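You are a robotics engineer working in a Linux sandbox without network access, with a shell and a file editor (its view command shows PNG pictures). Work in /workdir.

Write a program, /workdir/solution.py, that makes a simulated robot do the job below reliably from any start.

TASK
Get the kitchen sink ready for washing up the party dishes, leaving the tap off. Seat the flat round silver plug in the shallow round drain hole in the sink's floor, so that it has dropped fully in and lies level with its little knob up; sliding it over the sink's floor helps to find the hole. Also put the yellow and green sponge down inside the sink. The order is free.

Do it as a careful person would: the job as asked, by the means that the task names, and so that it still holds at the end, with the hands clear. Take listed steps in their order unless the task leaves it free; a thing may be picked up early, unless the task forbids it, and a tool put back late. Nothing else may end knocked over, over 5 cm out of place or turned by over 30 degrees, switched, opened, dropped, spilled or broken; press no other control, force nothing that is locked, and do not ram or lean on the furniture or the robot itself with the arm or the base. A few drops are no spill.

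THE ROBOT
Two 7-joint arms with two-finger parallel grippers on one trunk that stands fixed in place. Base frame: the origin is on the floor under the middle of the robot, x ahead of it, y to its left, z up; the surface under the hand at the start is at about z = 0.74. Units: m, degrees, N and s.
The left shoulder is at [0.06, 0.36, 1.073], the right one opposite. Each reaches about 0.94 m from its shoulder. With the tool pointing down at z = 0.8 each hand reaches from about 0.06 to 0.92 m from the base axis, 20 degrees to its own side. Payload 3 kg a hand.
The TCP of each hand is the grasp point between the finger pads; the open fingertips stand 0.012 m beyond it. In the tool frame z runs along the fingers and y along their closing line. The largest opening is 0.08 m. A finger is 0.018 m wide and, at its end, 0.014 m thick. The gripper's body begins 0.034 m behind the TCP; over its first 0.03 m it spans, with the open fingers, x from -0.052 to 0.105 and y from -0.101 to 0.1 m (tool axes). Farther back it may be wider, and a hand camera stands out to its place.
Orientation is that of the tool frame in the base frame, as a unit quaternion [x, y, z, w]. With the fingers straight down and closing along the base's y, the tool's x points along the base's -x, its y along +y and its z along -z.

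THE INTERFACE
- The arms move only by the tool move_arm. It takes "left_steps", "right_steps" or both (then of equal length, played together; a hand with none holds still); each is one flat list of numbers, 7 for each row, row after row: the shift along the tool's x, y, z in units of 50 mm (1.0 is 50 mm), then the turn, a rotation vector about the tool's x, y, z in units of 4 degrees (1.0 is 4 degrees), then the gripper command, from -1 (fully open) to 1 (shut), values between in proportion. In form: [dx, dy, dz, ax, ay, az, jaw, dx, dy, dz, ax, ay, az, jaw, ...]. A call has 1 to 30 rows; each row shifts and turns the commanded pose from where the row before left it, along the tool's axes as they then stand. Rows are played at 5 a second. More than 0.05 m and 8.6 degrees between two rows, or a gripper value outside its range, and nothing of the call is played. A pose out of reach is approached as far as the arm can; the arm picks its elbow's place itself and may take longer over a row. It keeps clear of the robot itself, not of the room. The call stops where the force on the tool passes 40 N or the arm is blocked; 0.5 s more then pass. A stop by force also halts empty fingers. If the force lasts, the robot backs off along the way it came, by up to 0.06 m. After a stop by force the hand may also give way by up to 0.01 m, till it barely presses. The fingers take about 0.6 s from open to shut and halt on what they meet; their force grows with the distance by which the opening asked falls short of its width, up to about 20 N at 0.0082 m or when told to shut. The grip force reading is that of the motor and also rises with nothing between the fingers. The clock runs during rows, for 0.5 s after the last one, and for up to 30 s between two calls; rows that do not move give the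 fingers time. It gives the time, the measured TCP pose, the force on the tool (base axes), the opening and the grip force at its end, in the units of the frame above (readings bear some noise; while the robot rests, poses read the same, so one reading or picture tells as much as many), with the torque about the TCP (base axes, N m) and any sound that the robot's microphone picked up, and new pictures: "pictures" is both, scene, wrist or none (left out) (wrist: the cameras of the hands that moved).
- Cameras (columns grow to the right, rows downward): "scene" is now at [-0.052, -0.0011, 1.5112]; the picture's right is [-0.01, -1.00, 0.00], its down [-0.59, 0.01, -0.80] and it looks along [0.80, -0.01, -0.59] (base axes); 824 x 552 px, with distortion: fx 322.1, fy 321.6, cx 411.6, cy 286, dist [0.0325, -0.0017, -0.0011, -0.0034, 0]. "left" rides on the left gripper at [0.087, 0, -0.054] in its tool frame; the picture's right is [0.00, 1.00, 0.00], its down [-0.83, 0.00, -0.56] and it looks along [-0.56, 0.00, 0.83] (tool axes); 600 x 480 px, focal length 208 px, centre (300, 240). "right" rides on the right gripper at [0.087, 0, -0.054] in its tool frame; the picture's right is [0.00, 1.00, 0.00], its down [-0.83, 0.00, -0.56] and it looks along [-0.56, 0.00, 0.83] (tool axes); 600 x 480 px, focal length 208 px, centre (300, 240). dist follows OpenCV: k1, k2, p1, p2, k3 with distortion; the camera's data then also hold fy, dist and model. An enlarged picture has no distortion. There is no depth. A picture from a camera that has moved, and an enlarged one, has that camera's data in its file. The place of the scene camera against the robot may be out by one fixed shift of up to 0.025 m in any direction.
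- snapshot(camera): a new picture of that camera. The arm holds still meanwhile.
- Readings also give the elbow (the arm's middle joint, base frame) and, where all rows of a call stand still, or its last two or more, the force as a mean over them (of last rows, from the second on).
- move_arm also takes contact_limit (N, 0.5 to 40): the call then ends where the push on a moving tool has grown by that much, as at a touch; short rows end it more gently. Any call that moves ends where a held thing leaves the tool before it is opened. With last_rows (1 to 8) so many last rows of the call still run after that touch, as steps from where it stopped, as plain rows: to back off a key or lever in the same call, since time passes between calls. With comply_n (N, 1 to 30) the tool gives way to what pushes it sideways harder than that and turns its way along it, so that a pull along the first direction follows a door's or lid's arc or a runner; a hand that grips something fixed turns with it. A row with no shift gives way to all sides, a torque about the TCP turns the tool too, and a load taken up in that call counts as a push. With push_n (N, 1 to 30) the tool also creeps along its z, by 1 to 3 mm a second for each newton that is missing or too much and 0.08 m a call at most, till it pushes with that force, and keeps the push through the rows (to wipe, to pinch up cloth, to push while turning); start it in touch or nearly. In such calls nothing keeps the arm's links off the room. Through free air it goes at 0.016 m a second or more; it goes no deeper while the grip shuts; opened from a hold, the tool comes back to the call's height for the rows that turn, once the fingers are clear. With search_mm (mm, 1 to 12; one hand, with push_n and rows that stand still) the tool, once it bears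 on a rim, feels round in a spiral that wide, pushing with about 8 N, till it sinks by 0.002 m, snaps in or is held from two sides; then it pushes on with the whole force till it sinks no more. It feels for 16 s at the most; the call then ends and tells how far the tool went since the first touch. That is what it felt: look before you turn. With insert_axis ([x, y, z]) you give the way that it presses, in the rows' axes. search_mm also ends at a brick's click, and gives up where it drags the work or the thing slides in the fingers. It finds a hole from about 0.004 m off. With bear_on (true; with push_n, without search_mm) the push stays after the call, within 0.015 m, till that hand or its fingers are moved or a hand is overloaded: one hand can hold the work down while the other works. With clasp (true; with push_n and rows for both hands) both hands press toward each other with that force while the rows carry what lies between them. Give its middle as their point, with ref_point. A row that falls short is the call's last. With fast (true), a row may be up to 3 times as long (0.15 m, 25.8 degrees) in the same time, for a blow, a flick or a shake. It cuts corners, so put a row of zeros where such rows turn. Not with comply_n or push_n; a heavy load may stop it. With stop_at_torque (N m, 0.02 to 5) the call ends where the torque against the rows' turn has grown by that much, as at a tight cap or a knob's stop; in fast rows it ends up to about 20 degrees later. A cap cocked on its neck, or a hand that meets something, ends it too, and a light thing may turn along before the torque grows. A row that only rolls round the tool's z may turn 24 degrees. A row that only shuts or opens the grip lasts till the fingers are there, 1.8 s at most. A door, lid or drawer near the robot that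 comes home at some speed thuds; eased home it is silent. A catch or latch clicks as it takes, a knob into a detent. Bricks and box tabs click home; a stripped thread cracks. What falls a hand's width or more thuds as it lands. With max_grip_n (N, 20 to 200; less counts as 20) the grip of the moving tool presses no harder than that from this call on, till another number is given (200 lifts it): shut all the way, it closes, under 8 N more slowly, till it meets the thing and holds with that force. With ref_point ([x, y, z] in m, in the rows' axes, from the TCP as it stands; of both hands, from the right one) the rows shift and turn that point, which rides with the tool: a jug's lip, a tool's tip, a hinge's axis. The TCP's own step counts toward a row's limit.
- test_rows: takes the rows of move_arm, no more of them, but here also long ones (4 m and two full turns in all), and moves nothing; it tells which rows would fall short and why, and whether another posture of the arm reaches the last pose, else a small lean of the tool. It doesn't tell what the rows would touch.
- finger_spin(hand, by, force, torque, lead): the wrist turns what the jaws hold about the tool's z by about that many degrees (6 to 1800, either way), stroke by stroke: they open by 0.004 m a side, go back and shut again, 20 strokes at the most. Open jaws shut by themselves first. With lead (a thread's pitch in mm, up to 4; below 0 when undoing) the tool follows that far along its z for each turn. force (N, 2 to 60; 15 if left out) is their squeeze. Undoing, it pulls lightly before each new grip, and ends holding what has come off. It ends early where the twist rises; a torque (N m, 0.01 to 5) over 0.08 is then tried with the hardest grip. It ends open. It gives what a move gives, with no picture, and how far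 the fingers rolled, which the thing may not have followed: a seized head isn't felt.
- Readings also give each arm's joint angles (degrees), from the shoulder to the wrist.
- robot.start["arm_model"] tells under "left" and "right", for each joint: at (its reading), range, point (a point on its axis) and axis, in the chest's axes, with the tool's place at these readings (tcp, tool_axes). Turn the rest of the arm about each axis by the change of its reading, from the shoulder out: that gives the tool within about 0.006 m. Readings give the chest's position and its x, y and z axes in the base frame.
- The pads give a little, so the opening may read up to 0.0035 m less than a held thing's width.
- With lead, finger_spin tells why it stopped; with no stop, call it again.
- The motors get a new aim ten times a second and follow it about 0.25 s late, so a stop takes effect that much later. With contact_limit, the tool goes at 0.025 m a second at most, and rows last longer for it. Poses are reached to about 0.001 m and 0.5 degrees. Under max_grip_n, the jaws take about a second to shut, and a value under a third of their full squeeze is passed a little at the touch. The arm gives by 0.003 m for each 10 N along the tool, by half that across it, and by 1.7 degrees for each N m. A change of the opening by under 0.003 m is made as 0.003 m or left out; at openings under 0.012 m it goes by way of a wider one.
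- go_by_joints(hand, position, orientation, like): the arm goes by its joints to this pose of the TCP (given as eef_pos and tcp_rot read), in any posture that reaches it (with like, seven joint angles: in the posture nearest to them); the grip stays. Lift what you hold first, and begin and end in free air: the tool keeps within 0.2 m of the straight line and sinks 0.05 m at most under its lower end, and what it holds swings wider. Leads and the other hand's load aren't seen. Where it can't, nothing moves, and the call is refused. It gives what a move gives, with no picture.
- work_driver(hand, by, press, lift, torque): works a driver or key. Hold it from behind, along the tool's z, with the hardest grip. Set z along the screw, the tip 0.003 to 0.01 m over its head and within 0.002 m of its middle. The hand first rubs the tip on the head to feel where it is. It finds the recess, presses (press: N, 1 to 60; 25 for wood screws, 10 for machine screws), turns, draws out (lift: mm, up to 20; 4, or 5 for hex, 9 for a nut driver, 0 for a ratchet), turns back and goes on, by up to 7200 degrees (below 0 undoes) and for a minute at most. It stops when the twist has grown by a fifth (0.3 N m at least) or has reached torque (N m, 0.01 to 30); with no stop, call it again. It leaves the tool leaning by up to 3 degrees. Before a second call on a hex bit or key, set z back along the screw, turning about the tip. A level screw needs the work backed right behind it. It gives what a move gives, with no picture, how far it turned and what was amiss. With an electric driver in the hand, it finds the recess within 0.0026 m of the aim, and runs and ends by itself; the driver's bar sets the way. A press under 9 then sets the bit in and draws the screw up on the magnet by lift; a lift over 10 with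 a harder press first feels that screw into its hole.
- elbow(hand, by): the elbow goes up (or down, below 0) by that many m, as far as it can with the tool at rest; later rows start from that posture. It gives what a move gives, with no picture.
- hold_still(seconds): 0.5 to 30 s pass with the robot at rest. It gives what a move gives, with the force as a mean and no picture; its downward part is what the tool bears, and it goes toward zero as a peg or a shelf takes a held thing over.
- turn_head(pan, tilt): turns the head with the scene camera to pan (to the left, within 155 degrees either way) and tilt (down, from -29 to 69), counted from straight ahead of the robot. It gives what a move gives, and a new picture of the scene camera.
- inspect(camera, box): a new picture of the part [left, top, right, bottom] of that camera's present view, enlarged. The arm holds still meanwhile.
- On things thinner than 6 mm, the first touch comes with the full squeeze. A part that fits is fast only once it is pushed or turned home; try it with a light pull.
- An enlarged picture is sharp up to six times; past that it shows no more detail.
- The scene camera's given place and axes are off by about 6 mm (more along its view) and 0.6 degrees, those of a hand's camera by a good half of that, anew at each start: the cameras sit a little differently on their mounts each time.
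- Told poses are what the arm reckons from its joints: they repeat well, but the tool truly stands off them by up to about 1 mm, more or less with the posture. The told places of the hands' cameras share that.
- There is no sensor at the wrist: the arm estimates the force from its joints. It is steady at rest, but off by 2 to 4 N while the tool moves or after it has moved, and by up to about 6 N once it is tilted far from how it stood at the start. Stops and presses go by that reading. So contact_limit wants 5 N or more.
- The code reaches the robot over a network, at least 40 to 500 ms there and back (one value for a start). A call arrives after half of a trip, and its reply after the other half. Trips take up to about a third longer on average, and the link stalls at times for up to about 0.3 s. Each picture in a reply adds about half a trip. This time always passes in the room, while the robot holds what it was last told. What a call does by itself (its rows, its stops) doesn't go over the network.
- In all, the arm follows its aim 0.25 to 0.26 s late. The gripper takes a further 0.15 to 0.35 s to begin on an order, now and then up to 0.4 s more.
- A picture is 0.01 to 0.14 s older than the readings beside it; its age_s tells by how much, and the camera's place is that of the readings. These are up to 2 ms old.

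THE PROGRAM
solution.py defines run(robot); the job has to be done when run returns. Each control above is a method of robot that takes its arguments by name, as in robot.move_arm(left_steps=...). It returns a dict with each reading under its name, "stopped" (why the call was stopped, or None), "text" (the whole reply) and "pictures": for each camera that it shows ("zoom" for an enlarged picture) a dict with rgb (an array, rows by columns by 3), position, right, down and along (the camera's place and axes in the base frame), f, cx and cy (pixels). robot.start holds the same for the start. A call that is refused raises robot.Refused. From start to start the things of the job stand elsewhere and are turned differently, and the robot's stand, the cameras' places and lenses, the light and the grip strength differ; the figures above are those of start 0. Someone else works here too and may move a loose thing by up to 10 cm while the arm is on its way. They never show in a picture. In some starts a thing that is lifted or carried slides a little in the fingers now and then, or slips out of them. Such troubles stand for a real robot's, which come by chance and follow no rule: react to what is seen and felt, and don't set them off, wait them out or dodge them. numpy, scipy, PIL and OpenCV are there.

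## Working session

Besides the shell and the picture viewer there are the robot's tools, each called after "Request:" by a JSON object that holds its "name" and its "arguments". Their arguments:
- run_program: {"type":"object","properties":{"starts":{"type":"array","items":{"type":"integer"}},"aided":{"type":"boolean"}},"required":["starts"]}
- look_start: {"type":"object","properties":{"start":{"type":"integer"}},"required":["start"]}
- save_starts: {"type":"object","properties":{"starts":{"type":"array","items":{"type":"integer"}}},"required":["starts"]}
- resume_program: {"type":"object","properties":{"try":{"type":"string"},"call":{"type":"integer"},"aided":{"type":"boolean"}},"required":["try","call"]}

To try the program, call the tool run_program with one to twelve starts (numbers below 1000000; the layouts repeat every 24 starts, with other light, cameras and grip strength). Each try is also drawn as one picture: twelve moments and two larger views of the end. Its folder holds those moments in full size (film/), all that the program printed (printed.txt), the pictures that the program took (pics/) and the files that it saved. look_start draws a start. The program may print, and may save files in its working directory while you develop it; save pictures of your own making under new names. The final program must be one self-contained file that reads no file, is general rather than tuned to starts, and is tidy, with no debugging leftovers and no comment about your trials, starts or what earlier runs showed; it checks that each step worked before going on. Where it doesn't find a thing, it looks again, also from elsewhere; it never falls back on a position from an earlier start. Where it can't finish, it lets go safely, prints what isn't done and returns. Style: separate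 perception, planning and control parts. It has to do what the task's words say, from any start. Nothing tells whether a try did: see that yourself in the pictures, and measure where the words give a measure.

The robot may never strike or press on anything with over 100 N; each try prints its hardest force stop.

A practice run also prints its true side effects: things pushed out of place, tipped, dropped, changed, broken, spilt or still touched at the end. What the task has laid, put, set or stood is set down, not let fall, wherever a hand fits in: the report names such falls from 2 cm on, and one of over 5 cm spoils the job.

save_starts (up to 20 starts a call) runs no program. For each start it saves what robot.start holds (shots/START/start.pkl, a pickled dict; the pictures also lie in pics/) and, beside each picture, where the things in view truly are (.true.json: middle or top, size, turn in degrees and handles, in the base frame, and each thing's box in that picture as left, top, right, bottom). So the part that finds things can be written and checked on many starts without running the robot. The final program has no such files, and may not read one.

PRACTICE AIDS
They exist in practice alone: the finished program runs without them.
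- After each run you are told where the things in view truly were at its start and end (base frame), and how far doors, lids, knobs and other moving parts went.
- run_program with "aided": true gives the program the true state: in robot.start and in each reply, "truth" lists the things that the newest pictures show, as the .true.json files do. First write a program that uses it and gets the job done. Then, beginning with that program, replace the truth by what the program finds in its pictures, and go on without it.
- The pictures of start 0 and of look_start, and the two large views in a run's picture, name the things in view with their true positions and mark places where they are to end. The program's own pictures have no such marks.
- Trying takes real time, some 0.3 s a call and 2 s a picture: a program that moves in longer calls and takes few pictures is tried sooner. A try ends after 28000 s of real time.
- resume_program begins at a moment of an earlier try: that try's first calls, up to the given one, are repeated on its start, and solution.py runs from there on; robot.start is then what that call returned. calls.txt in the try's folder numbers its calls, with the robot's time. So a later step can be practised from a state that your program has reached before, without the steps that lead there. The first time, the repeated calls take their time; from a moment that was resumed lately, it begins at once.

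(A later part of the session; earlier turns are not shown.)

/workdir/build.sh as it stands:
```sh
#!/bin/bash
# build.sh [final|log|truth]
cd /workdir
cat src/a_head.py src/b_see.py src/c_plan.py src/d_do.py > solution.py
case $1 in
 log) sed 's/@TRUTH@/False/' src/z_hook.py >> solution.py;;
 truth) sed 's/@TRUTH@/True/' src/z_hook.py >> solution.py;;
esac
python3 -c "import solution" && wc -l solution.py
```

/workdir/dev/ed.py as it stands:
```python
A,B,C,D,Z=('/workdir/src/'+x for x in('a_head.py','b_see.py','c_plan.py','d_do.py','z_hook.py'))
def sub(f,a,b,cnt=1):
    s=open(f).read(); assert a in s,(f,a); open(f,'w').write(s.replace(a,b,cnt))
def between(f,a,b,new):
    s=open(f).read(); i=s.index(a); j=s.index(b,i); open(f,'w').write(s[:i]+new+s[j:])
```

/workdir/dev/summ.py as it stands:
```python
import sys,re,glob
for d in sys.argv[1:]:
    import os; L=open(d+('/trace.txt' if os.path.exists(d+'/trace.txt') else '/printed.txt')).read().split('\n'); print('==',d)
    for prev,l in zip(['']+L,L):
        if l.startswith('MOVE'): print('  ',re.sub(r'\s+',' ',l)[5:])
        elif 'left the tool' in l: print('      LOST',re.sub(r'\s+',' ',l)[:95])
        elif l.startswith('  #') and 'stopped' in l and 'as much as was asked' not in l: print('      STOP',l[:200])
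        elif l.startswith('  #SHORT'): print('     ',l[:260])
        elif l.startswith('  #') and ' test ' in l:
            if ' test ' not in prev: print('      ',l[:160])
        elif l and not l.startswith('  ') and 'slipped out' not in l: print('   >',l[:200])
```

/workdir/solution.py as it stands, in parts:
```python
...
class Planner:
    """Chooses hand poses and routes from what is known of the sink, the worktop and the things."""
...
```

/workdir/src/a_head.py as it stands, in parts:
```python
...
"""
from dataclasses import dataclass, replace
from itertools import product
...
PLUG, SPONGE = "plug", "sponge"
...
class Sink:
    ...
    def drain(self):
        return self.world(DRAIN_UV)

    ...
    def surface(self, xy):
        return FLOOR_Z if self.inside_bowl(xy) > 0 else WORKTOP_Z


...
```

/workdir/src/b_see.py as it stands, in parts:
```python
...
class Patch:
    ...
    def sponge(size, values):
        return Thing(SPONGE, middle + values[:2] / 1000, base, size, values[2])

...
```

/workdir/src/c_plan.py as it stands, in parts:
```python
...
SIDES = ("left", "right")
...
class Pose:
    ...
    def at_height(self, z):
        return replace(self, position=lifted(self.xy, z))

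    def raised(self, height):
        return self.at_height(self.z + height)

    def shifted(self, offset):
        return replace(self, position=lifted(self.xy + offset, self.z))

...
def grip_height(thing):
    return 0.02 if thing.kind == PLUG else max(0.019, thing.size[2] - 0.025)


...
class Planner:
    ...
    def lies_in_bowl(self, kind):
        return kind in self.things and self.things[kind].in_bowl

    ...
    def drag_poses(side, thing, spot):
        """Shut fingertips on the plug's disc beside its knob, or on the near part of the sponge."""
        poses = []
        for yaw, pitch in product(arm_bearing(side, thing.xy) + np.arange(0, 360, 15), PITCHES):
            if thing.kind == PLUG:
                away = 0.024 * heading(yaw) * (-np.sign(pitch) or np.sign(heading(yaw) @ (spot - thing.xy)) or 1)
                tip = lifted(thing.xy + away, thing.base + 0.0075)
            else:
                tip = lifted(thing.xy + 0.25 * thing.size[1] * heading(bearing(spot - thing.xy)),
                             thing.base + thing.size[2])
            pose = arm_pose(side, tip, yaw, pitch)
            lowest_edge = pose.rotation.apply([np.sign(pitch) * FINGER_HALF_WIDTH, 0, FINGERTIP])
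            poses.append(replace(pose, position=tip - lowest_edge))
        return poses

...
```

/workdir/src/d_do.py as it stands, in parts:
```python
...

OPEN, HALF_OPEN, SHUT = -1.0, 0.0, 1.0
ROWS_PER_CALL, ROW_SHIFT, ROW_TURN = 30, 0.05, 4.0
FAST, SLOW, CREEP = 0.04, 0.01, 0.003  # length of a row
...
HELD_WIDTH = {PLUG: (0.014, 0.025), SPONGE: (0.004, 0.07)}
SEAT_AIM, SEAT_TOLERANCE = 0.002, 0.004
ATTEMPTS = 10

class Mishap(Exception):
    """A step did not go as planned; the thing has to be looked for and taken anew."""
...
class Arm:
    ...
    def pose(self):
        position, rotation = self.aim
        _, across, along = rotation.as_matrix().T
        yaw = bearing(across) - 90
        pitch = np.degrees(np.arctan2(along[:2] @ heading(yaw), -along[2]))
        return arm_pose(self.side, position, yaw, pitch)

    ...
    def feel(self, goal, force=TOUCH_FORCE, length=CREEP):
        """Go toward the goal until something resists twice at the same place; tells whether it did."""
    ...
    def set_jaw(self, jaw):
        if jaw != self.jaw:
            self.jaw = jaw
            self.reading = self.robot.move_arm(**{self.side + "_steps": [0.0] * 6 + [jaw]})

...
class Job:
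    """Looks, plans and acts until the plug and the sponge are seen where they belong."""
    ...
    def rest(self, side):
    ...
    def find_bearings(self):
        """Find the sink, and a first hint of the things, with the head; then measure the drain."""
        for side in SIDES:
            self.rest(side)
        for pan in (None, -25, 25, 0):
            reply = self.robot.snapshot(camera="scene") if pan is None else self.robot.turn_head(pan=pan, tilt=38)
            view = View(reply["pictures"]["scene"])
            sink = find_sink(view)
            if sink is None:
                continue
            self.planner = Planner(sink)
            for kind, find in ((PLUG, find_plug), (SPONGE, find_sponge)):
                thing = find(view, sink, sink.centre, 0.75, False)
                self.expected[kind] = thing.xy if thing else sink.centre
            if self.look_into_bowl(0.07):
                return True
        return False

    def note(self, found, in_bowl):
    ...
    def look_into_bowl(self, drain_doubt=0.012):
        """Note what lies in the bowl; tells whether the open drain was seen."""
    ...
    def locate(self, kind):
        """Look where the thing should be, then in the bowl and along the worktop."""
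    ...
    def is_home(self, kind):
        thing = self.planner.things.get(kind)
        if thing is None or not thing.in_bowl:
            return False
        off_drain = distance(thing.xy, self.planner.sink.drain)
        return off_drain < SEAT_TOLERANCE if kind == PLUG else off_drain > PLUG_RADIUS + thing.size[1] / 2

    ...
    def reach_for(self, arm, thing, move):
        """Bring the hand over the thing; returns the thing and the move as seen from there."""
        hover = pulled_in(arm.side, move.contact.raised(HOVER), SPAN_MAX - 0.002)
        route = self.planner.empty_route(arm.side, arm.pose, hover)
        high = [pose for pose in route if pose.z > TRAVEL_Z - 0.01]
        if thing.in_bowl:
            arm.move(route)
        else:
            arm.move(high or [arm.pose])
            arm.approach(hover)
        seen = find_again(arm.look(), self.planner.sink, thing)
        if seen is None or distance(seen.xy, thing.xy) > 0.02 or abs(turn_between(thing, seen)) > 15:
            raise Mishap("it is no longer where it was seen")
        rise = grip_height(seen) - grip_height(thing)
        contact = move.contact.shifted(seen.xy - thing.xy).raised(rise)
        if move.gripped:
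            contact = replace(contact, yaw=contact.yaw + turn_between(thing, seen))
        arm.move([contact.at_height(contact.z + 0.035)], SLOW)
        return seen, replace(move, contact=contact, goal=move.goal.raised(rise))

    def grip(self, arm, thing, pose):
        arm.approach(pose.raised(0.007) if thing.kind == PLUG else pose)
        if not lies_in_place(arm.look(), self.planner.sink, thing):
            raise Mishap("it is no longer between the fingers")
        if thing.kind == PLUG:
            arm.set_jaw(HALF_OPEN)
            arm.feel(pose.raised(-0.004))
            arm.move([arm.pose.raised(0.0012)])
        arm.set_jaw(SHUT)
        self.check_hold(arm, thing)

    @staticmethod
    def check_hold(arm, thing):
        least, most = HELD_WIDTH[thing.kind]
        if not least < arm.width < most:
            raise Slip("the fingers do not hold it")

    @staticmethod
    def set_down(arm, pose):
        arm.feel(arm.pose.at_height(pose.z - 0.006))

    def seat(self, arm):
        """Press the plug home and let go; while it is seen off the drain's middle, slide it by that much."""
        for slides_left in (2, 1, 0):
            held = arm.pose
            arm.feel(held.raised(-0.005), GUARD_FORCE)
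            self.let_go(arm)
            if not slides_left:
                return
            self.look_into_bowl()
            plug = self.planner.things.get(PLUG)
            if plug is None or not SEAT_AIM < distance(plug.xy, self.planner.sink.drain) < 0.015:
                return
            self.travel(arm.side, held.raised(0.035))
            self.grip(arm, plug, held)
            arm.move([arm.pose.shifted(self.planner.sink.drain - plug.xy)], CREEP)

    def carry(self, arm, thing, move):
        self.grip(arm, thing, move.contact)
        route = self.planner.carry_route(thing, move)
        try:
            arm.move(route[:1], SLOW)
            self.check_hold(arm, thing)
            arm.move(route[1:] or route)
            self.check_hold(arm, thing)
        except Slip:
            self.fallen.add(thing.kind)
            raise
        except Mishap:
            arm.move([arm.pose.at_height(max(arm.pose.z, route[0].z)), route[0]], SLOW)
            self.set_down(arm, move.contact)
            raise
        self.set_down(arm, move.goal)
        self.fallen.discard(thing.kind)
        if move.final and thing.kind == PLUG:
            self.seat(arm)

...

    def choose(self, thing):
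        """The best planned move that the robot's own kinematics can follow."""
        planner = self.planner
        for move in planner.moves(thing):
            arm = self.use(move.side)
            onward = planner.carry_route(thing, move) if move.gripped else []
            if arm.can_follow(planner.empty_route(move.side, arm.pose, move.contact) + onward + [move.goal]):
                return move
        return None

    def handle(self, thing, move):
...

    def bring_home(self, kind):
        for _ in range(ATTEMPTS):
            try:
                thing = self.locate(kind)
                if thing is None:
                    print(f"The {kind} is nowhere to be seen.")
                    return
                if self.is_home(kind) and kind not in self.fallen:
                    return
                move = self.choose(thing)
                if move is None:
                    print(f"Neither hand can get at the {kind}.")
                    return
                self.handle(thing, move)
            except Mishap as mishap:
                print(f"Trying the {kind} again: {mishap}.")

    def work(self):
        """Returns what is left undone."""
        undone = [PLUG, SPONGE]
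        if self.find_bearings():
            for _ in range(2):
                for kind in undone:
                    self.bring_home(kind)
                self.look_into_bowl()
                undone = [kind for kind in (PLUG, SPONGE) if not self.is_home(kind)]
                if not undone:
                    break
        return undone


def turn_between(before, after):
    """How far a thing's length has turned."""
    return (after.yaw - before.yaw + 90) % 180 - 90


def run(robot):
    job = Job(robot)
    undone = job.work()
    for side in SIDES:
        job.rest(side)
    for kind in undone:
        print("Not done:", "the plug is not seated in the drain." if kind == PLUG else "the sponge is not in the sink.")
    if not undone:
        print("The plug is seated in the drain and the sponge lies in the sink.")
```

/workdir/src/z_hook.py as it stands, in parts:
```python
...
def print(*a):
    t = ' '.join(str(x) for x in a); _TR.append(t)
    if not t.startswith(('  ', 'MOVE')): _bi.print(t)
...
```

```bash
cd /workdir && cp -r src src_v2 && python3 - <<'E'
import sys; sys.path.insert(0,'dev')
from ed import *
sub(D,'OPEN, HALF_OPEN, SHUT = -1.0, 0.0, 1.0','OPEN, HALF_OPEN, ASTRIDE_KNOB, SHUT = -1.0, 0.0, 0.25, 1.0')
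sub(D,'SEAT_AIM, SEAT_TOLERANCE','DRAG_DEPTH = {PLUG: 0.005, SPONGE: 0.012}\nSEAT_AIM, SEAT_TOLERANCE')
between(D,'    @staticmethod\n    def drag(arm','    def choose','''    @staticmethod
    def drag(arm, thing, move):
        arm.set_jaw(ASTRIDE_KNOB)
        arm.feel(move.contact.raised(-DRAG_DEPTH[thing.kind]))
        pressed = arm.pose.raised(-0.002)
        arm.move([pressed, pressed.shifted(move.goal.xy - move.contact.xy)], SLOW)
        arm.move([arm.pose.raised(0.03)], SLOW)

''')
sub(D,'''            if move.gripped:
                self.carry(arm, thing, move)
            else:
                arm.set_jaw(SHUT)
                self.drag(arm, thing, move)
                arm.move([arm.pose.raised(0.035)], SLOW)
''','''            if move.gripped:
                self.carry(arm, thing, move)
            else:
                self.drag(arm, thing, move)
''')
sub(C,'''"""Shut fingertips on the plug's disc beside its knob, or on the near part of the sponge."""''','''"""Fingertips on the near part of the plug's disc, astride its knob, or on the near part of the sponge."""''')
sub(C,'away = 0.024 *','away = 0.022 *')
sub(C,'thing.base + 0.0075)','thing.base + 0.006)')
# safe put-back
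between(D,'    @staticmethod\n    def set_down','    def seat','''    def set_down(self, arm, thing):
        """Lower what the hand holds until it bears on the surface below."""
        arm.feel(arm.pose.at_height(self.planner.sink.surface(arm.pose.xy) + grip_height(thing) - 0.006))

''')
sub(D,'''        except Mishap:
            arm.move([arm.pose.at_height(max(arm.pose.z, route[0].z)), route[0]], SLOW)
            self.set_down(arm, move.contact)
            raise
        self.set_down(arm, move.goal)
''','''        except (Mishap, self.robot.Refused):
            with suppress(Mishap):
                arm.move([arm.pose.at_height(max(arm.pose.z, route[0].z)), route[0]], SLOW)
            self.set_down(arm, thing)
            raise
        self.set_down(arm, thing)
''')
sub(A,'from dataclasses import','from contextlib import suppress\nfrom dataclasses import')
between(D,'    def bring_home','def turn_between','''    def bring_home(self, kind):
        for _ in range(ATTEMPTS):
            try:
                thing = self.locate(kind)
                if thing is None:
                    print(f"The {kind} is nowhere to be seen.")
                    return
                if self.is_home(kind) and kind not in self.fallen:
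                    return
                move = self.choose(thing)
                if move is None:
                    print(f"Neither hand can get at the {kind}.")
                    return
                self.handle(thing, move)
            except (Mishap, self.robot.Refused) as mishap:
                print(f"Trying the {kind} again: {mishap}.")

    def undone(self):
        return [kind for kind in (PLUG, SPONGE) if not self.is_home(kind)]

    def work(self):
        """Every look into the bowl judges both things, so one that was disturbed is taken up again."""
        self.find_bearings()
        for _ in range(ROUNDS):
            for kind in self.undone():
                self.bring_home(kind)

    def withdraw(self):
        for side in SIDES:
            with suppress(Mishap, self.robot.Refused):
                self.rest(side)


''')
s=open(D).read(); i=s.index('def run(robot)')
open(D,'w').write(s[:i]+'''def run(robot):
    job = Job(robot)
    try:
        job.work()
    except (Mishap, robot.Refused) as mishap:
        print(f"Cannot go on: {mishap}.")
    job.withdraw()
    for kind in job.undone():
        print("Not done:", "the plug is not seated in the drain." if kind == PLUG else "the sponge is not in the sink.")
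    if not job.undone():
        print("The plug is seated in the drain and the sponge lies in the sink.")
''')
sub(D,'ATTEMPTS = 10','ROUNDS, ATTEMPTS = 2, 10')
sub(D,'''            if self.look_into_bowl(0.07):
                return True
        return False
''','''            if self.look_into_bowl(0.07):
                return
        raise Mishap("the sink's drain is nowhere to be seen")
''')
sub(D,'''        thing = self.planner.things.get(kind)
        if thing is None or not thing.in_bowl:
            return False
        off_drain''','''        if self.planner is None or not self.planner.lies_in_bowl(kind):
            return False
        thing = self.planner.things[kind]
        off_drain''')
E
grep -n "is_home\|things.pop\|things\[" src/d_do.py
```

```text
192:                things[kind], self.expected[kind] = thing, thing.xy
193:            elif kind in things and things[kind].in_bowl == in_bowl:
194:                del things[kind]
238:            planner.things.pop(kind, None)
244:                return planner.things[kind]
247:    def is_home(self, kind):
250:        thing = self.planner.things[kind]
377:                if self.is_home(kind) and kind not in self.fallen:
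388:        return [kind for kind in (PLUG, SPONGE) if not self.is_home(kind)]
```

```bash
cd /workdir && tail -20 solution.py | head -30; ./build.sh log && cat >> solution.py <<'E'
_moves = Planner.moves; _CNT = {}
def _m(self, thing):
    ms = _moves(self, thing); _CNT[thing.kind] = _CNT.get(thing.kind, 0) + 1
    d = [m for m in ms if not m.gripped]
    return d if d and _CNT[thing.kind] <= 2 else ms
Planner.moves = _m
_run2 = run
def run(robot):
    _CNT.clear(); _run2(robot)
E
python3 -c "import solution"
```

```text
    _LOG[-1]['calls'].append(('drain', sink.centre, sink.yaw, sink.drain, reach, True))
    print('    see drain', None if got is None else np.round(got, 4), 'err', None if got is None or true is None else np.round((got - true) * 1000, 1))
    return got
def _pp(p): return '%s y%.0f p%.0f' % (np.round(p.position, 3), p.yaw, p.pitch)
def _c(self, thing):
    m = _choose(self, thing)
    if m: print('MOVE', thing.kind, m.side, 'grip' if m.gripped else 'DRAG', 'final' if m.final else 'stage', _pp(m.contact), '->', _pp(m.goal), 'gaps %.3f %.3f' % (self.planner.gap(m.side, m.contact), self.planner.gap(m.side, m.goal)))
    return m
Job.choose = _c
def run(robot):
    _LOG.clear(); _TR.clear(); _STATE.update(truth={}, n=0, last=None, drain=None)
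    try: _run(_Spy(robot))
    finally: _pk.dump(_LOG, open('log.pkl', 'wb')); open('trace.txt', 'w').write('\n'.join(_TR) + '\n')
_mv = Planner.moves; _cnt = {}
def _m(self, thing):
    global DRAG_COST
    _cnt[thing.kind] = _cnt.get(thing.kind, 0) + 1
    DRAG_COST = -1 if _cnt[thing.kind] <= 2 else 0.15
    return _mv(self, thing)
Planner.moves = _m
1266 solution.py
```

Request:
{"name": "run_program", "arguments": {"starts": [66,48,57], "aided": true}}

```text
start 66: the program ran to its end; ended at 306 s after 151 calls; force stops 0; side effects: sponge tipped; picture: runs/017_start66/film.png
truly, at the start (base frame, m): plug middle [0.931, -0.047, 0.923], turned 98.0 degrees; kitchen sink plug hole top [0.823, -0.39, 0.74], turned -90.0 degrees; sponge middle [0.778, 0.208, 0.926]; sink bowl inside top [0.793, -0.39, 0.74], turned -90.0 degrees; induction plate heat dial middle [0.577, 0.36, 0.947], turned to 210.0 degrees (shut 210.0, open 0.0); saucepan lid middle [0.773, 0.44, 1.09], turned -150.0 degrees; saucepan middle [0.701, 0.398, 1.024], turned -150.0 degrees; induction plate middle [0.753, 0.44, 0.942], turned -90.0 degrees; top left drawer middle [0.725, 0.303, 0.778], slid to 0.0 (shut 0.0, open 0.475); dish cloth middle [0.958, 0.11, 0.913], its own corners [[0.882, 0.187, 0.911], [0.881, 0.18, 0.913], [0.885, 0.181, 0.914], [0.889, 0.184, 0.916]], 27% lying open
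truly, at the end (base frame, m): plug middle [0.823, -0.39, 0.753], turned 106.0 degrees; kitchen sink plug hole top [0.823, -0.39, 0.74], turned -90.0 degrees; sponge middle [0.788, -0.526, 0.756]; sink bowl inside top [0.793, -0.39, 0.74], turned -90.0 degrees; induction plate heat dial middle [0.577, 0.36, 0.947], turned to 210.0 degrees (shut 210.0, open 0.0)
truly, parts that move: induction plate heat dial turns from 210 (shut) to 0 (open) degrees: 210 at the start, 210 to 210 on the way, 210 at the end; top left drawer slides from 0 (shut) to 475 (open) mm: 0 at the start, 0 to 0 on the way, 0 at the end; tap lever turns from 0 (shut) to 40 (open) degrees: 0 at the start, 0 to 0 on the way, 0 at the end; tap spout turns from 0 (shut) to 60 (open) degrees: 60 at the start, 60 to 60 on the way, 60 at the end; second left drawer slides from 0 (shut) to 475 (open) mm: 0 at the start, 0 to 0 on the way, 0 at the end; right sink cupboard door turns from 0 (shut) to 94 (open) degrees: 0 at the start, 0 to 0 on the way, 0 at the end
Trying the plug again: it is no longer where it was seen.
The plug is seated in the drain and the sponge lies in the sink.

start 48: the program ran to its end; ended at 467 s after 250 calls; force stops 1, the hardest at 40 N; side effects: none; picture: runs/017_start48/film.png
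truly, at the start (base frame, m): plug middle [0.815, 0.141, 0.923], turned 96.0 degrees; kitchen sink plug hole top [0.823, -0.29, 0.74], turned -90.0 degrees; sponge middle [0.682, 0.1, 0.926]; sink bowl inside top [0.793, -0.29, 0.74], turned -90.0 degrees; induction plate heat dial middle [0.577, 0.46, 0.947], turned to 210.0 degrees (shut 210.0, open 0.0)
truly, at the end (base frame, m): plug middle [0.824, -0.29, 0.753], turned 96.0 degrees; kitchen sink plug hole top [0.823, -0.29, 0.74], turned -90.0 degrees; sponge middle [0.795, -0.425, 0.756]; sink bowl inside top [0.793, -0.29, 0.74], turned -90.0 degrees; induction plate heat dial middle [0.577, 0.46, 0.947], turned to 210.0 degrees (shut 210.0, open 0.0)
truly, parts that move: induction plate heat dial turns from 210 (shut) to 0 (open) degrees: 210 at the start, 210 to 210 on the way, 210 at the end; tap lever turns from 0 (shut) to 40 (open) degrees: 0 at the start, 0 to 0 on the way, 0 at the end; tap spout turns from 0 (shut) to 60 (open) degrees: 60 at the start, 60 to 60 on the way, 60 at the end; top left drawer slides from 0 (shut) to 475 (open) mm: 0 at the start, 0 to 0 on the way, 0 at the end; second left drawer slides from 0 (shut) to 475 (open) mm: 0 at the start, 0 to 0 on the way, 0 at the end; right sink cupboard door turns from 0 (shut) to 94 (open) degrees: 0 at the start, 0 to 0 on the way, 0 at the end
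Trying the plug again: it slipped out of the fingers.
Trying the plug again: it slipped out of the fingers.
Trying the plug again: the fingers do not hold it.
Trying the plug again: it is no longer where it was seen.
Trying the plug again: it slipped out of the fingers.
Trying the plug again: it slipped out of the fingers.
The plug is seated in the drain and the sponge lies in the sink.

start 57: the program ran to its end; ended at 458 s after 303 calls; force stops 1, the hardest at 40 N; side effects: none; picture: runs/017_start57/film.png
truly, at the start (base frame, m): plug middle [0.835, 0.157, 0.923], turned -105.0 degrees; kitchen sink plug hole top [0.823, -0.29, 0.74], turned -90.0 degrees; sponge middle [0.551, 0.288, 0.926]; sink bowl inside top [0.793, -0.29, 0.74], turned -90.0 degrees; induction plate heat dial middle [0.577, 0.46, 0.947], turned to 210.0 degrees (shut 210.0, open 0.0)
truly, at the end (base frame, m): plug middle [0.823, -0.291, 0.753], turned -109.0 degrees; kitchen sink plug hole top [0.823, -0.29, 0.74], turned -90.0 degrees; sponge middle [0.793, -0.428, 0.756]; sink bowl inside top [0.793, -0.29, 0.74], turned -90.0 degrees; induction plate heat dial middle [0.577, 0.46, 0.947], turned to 210.0 degrees (shut 210.0, open 0.0)
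truly, parts that move: induction plate heat dial turns from 210 (shut) to 0 (open) degrees: 210 at the start, 210 to 210 on the way, 210 at the end; tap lever turns from 0 (shut) to 40 (open) degrees: 0 at the start, 0 to 0 on the way, 0 at the end; tap spout turns from 0 (shut) to 60 (open) degrees: 60 at the start, 60 to 60 on the way, 60 at the end; top left drawer slides from 0 (shut) to 475 (open) mm: 0 at the start, 0 to 0 on the way, 0 at the end; second left drawer slides from 0 (shut) to 475 (open) mm: 0 at the start, 0 to 0 on the way, 0 at the end; left sink cupboard door turns from 0 (shut) to 94 (open) degrees: 0 at the start, 0 to 0 on the way, 0 at the end; right sink cupboard door turns from 0 (shut) to 94 (open) degrees: 0 at the start, 0 to 0 on the way, 0 at the end
Trying the plug again: it is no longer between the fingers.
Trying the plug again: it is no longer between the fingers.
Trying the plug again: it is no longer between the fingers.
Trying the plug again: the fingers do not hold it.
Trying the plug again: it is no longer between the fingers.
Trying the plug again: it is no longer between the fingers.
Trying the plug again: it is no longer between the fingers.
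Trying the plug again: it is no longer between the fingers.
Trying the plug again: it is no longer between the fingers.
Trying the plug again: it is no longer between the fingers.
Trying the plug again: it is no longer between the fingers.
Trying the plug again: it is no longer between the fingers.
The plug is seated in the drain and the sponge lies in the sink.
```

```bash
cd /workdir && python3 dev/summ.py runs/017_start66 runs/017_start48 runs/017_start57; grep -n "see .* sponge" runs/017_start66/trace.txt | cut -c1-170 | tail -14
```

```text
== runs/017_start66
   plug right DRAG stage [ 0.906 -0.052 0.931] y200 p-40 -> [ 0.826 -0.057 0.931] y200 p-40 gaps 0.022 0.022
   > Trying the plug again: it is no longer where it was seen.
   plug right DRAG stage [ 0.853 -0.036 0.93 ] y202 p-20 -> [ 0.775 -0.053 0.93 ] y202 p-20 gaps 0.043 0.043
   plug right grip final [ 0.785 -0.044 0.93 ] y24 p0 -> [ 0.818 -0.387 0.76 ] y29 p0 gaps 0.047 0.050
   sponge left DRAG stage [0.765 0.197 0.954] y48 p0 -> [0.702 0.149 0.954] y48 p0 gaps 0.064 0.071
   sponge left DRAG stage [0.729 0.178 0.984] y-15 p0 -> [0.666 0.13 0.984] y-15 p0 gaps 0.054 0.101
   sponge left grip stage [0.708 0.171 0.929] y-59 p0 -> [0.638 0.118 0.929] y-59 p0 gaps 0.046 0.046
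   sponge right grip final [0.634 0.115 0.929] y-58 p0 -> [ 0.786 -0.516 0.759] y-76 p0 gaps 0.046 0.033
   > The plug is seated in the drain and the sponge lies in the sink.
== runs/017_start48
   plug left DRAG stage [0.795 0.134 0.928] y-151 p0 -> [0.724 0.098 0.928] y-151 p0 gaps 0.045 0.045
   plug left DRAG stage [0.766 0.132 0.928] y-2 p0 -> [0.689 0.153 0.928] y-2 p0 gaps 0.045 0.045
   plug left grip stage [0.715 0.153 0.93 ] y-138 p0 -> [0.557 0.205 0.93 ] y-138 p0 gaps 0.047 0.047
      LOST  #53 t110.0 l rows 5 -> [0.7172, 0.1498, 0.9767] w 0.0000 F [0.8, 1.0, -0.4] E [0.28, 0.31, 1.3
   plug left grip stage [0.714 0.151 0.93 ] y-138 p0 -> [0.561 0.202 0.93 ] y-138 p0 gaps 0.047 0.047
      LOST  #70 t143.1 l rows 5 -> [0.7169, 0.148, 0.9717] w 0.0000 F [-0.6, -0.1, -0.6] E [0.29, 0.31, 1.
   plug left grip stage [0.714 0.152 0.93 ] y-138 p0 -> [0.561 0.2 0.93 ] y-138 p0 gaps 0.047 0.047
      STOP   #86 t174.9 l rows 1  -> [0.7163, 0.1486, 0.9285] w 0.0324 F [0.9, -0.4, 1.2] E [0.3, 0.31, 1.29] stopped in row 1 (left hand): the force on the tool passed its limit at 40 N (the readings
   > Trying the plug again: the fingers do not hold it.
   plug left grip stage [0.715 0.151 0.93 ] y-138 p0 -> [0.561 0.201 0.93 ] y-138 p0 gaps 0.047 0.047
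   plug right grip final [0.557 0.201 0.93 ] y48 p0 -> [ 0.821 -0.287 0.76 ] y46 p0 gaps 0.047 0.050
   > Trying the plug again: it is no longer where it was seen.
   plug left grip stage [0.614 0.254 0.93 ] y-11 p0 -> [0.561 0.205 0.93 ] y-11 p0 gaps 0.047 0.047
      LOST  #134 t272.7 l rows 3 -> [0.6165, 0.2568, 0.9547] w 0.0000 F [0.1, 0.1, -0.3] E [0.21, 0.37, 1.
   plug left grip stage [0.618 0.259 0.93 ] y-10 p0 -> [0.557 0.205 0.93 ] y-10 p0 gaps 0.047 0.047
      LOST  #152 t300.7 l rows 3 -> [0.6175, 0.257, 0.9546] w 0.0000 F [0.7, 0.0, -1.7] E [0.21, 0.37, 1.3
   plug left grip stage [0.617 0.26 0.93 ] y-10 p0 -> [0.558 0.205 0.93 ] y-10 p0 gaps 0.047 0.047
   sponge right grip final [0.65 0.088 0.929] y-12 p0 -> [ 0.793 -0.418 0.759] y-74 p0 gaps 0.046 0.033
   plug right grip final [0.557 0.205 0.93 ] y64 p0 -> [ 0.822 -0.288 0.76 ] y61 p0 gaps 0.047 0.050
   > The plug is seated in the drain and the sponge lies in the sink.
== runs/017_start57
   plug left DRAG stage [0.815 0.162 0.928] y-15 p0 -> [0.752 0.114 0.928] y-15 p0 gaps 0.045 0.045
   plug left DRAG stage [0.754 0.117 0.928] y-19 p0 -> [0.685 0.075 0.928] y-19 p0 gaps 0.045 0.045
   plug right grip final [0.706 0.064 0.93 ] y138 p0 -> [ 0.819 -0.295 0.76 ] y136 p0 gaps 0.047 0.050
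   > Trying the plug again: it is no longer between the fingers.
   plug right grip final [ 0.744 -0.284 0.76 ] y6 p0 -> [ 0.82 -0.295 0.76 ] y1 p0 gaps 0.012 0.050
   > Trying the plug again: it is no longer between the fingers.
   plug right grip final [ 0.744 -0.284 0.76 ] y21 p0 -> [ 0.82 -0.294 0.76 ] y16 p0 gaps 0.012 0.050
   > Trying the plug again: it is no longer between the fingers.
   plug right grip final [ 0.744 -0.284 0.76 ] y51 p0 -> [ 0.82 -0.295 0.76 ] y46 p0 gaps 0.012 0.050
      STOP   #106 t177.8 r rows 1  -> [0.7496, -0.2833, 0.7593] w 0.0329 F [-0.3, -0.5, 2.0] E [0.36, -0.35, 1.21] stopped in row 1 (right hand): the force on the tool passed its limit at 40 N (the reading
   > Trying the plug again: the fingers do not hold it.
   plug right grip final [ 0.748 -0.288 0.76 ] y6 p0 -> [ 0.819 -0.294 0.76 ] y1 p0 gaps 0.015 0.050
   > Trying the plug again: it is no longer between the fingers.
   plug right grip final [ 0.748 -0.288 0.76 ] y6 p0 -> [ 0.82 -0.295 0.76 ] y1 p0 gaps 0.014 0.050
   > Trying the plug again: it is no longer between the fingers.
   plug right grip final [ 0.748 -0.288 0.76 ] y6 p0 -> [ 0.82 -0.295 0.76 ] y1 p0 gaps 0.015 0.050
   > Trying the plug again: it is no longer between the fingers.
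   plug right grip final [ 0.748 -0.288 0.76 ] y6 p0 -> [ 0.82 -0.294 0.76 ] y1 p0 gaps 0.015 0.050
   > Trying the plug again: it is no longer between the fingers.
   sponge left DRAG stage [0.552 0.272 0.954] y-8 p0 -> [0.562 0.193 0.954] y-8 p0 gaps 0.071 0.071
   sponge left DRAG stage [0.564 0.191 0.954] y-17 p0 -> [0.569 0.172 0.954] y-17 p0 gaps 0.071 0.071
   sponge right grip final [0.564 0.185 0.929] y-40 p0 -> [ 0.792 -0.425 0.759] y-74 p0 gaps 0.046 0.033
   plug right grip final [ 0.748 -0.288 0.76 ] y6 p0 -> [ 0.82 -0.295 0.76 ] y1 p0 gaps 0.014 0.050
   > Trying the plug again: it is no longer between the fingers.
   plug right grip final [ 0.748 -0.288 0.76 ] y-24 p0 -> [ 0.82 -0.295 0.76 ] y-29 p0 gaps 0.014 0.050
   > Trying the plug again: it is no longer between the fingers.
   plug right grip final [ 0.748 -0.288 0.76 ] y6 p0 -> [ 0.82 -0.295 0.76 ] y1 p0 gaps 0.015 0.050
   > Trying the plug again: it is no longer between the fingers.
   plug right grip final [ 0.748 -0.288 0.76 ] y6 p0 -> [ 0.82 -0.295 0.76 ] y1 p0 gaps 0.014 0.050
   > Trying the plug again: it is no longer between the fingers.
   plug right grip final [ 0.748 -0.288 0.76 ] y141 p0 -> [ 0.82 -0.295 0.76 ] y136 p0 gaps 0.014 0.050
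   > The plug is seated in the drain and the sponge lies in the sink.
21:    see #19 sponge top r0.350 [0.7698 0.2069] err [-8.2, -1.1] yaw 0 h 0.032 true [0.778, 0.208, 0.926] tilt None top 0.942
38:    see #36 sponge top r0.350 [0.7699 0.2065] err [-8.1, -1.5] yaw -2 h 0.032 true [0.778, 0.208, 0.926] tilt None top 0.942
62:    see #59 sponge bowl r0.260 None true [0.778, 0.208, 0.926] tilt None top 0.942
80:    see #76 sponge bowl r0.260 None true [0.778, 0.208, 0.926] tilt None top 0.942
85:    see #81 sponge bowl r0.260 None true [0.778, 0.208, 0.926] tilt None top 0.942
88:    see #84 sponge top r0.350 [0.7777 0.2068] err [-0.3, -1.2] yaw 0 h 0.032 true [0.778, 0.208, 0.926] tilt None top 0.942
92:    see #88 sponge top r0.040 [0.7787 0.2085] err [0.7, 0.5] yaw -1 h 0.032 true [0.778, 0.208, 0.926] tilt None top 0.942
103:    see #99 sponge top r0.350 [0.7359 0.1833] err [1.9, 0.3] yaw 4 h 0.062 true [0.734, 0.183, 0.943] tilt None top 0.975
107:    see #103 sponge top r0.040 [0.7348 0.1846] err [0.8, 1.6] yaw 2 h 0.062 true [0.734, 0.183, 0.943] tilt None top 0.975
117:    see #113 sponge top r0.350 [0.7079 0.1714] err [-6.1, -2.6] yaw 1 h 0.032 true [0.714, 0.174, 0.926] tilt None top 0.942
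122:    see #118 sponge top r0.040 [0.7118 0.1746] err [-2.2, 0.6] yaw 0 h 0.032 true [0.714, 0.174, 0.926] tilt None top 0.942
135:    see #131 sponge top r0.350 [0.6336 0.1154] err [-5.4, -1.6] yaw 0 h 0.032 true [0.639, 0.117, 0.926] tilt None top 0.942
139:    see #135 sponge top r0.040 [0.636  0.1256] err [-3.0, 8.6] yaw 0 h 0.032 true [0.639, 0.117, 0.926] tilt None top 0.942
154:    see #150 sponge bowl r0.260 [ 0.7828 -0.523 ] err [-5.2, 3.0] yaw 1 h 0.032 true [0.788, -0.526, 0.756] tilt None top 0.772
```

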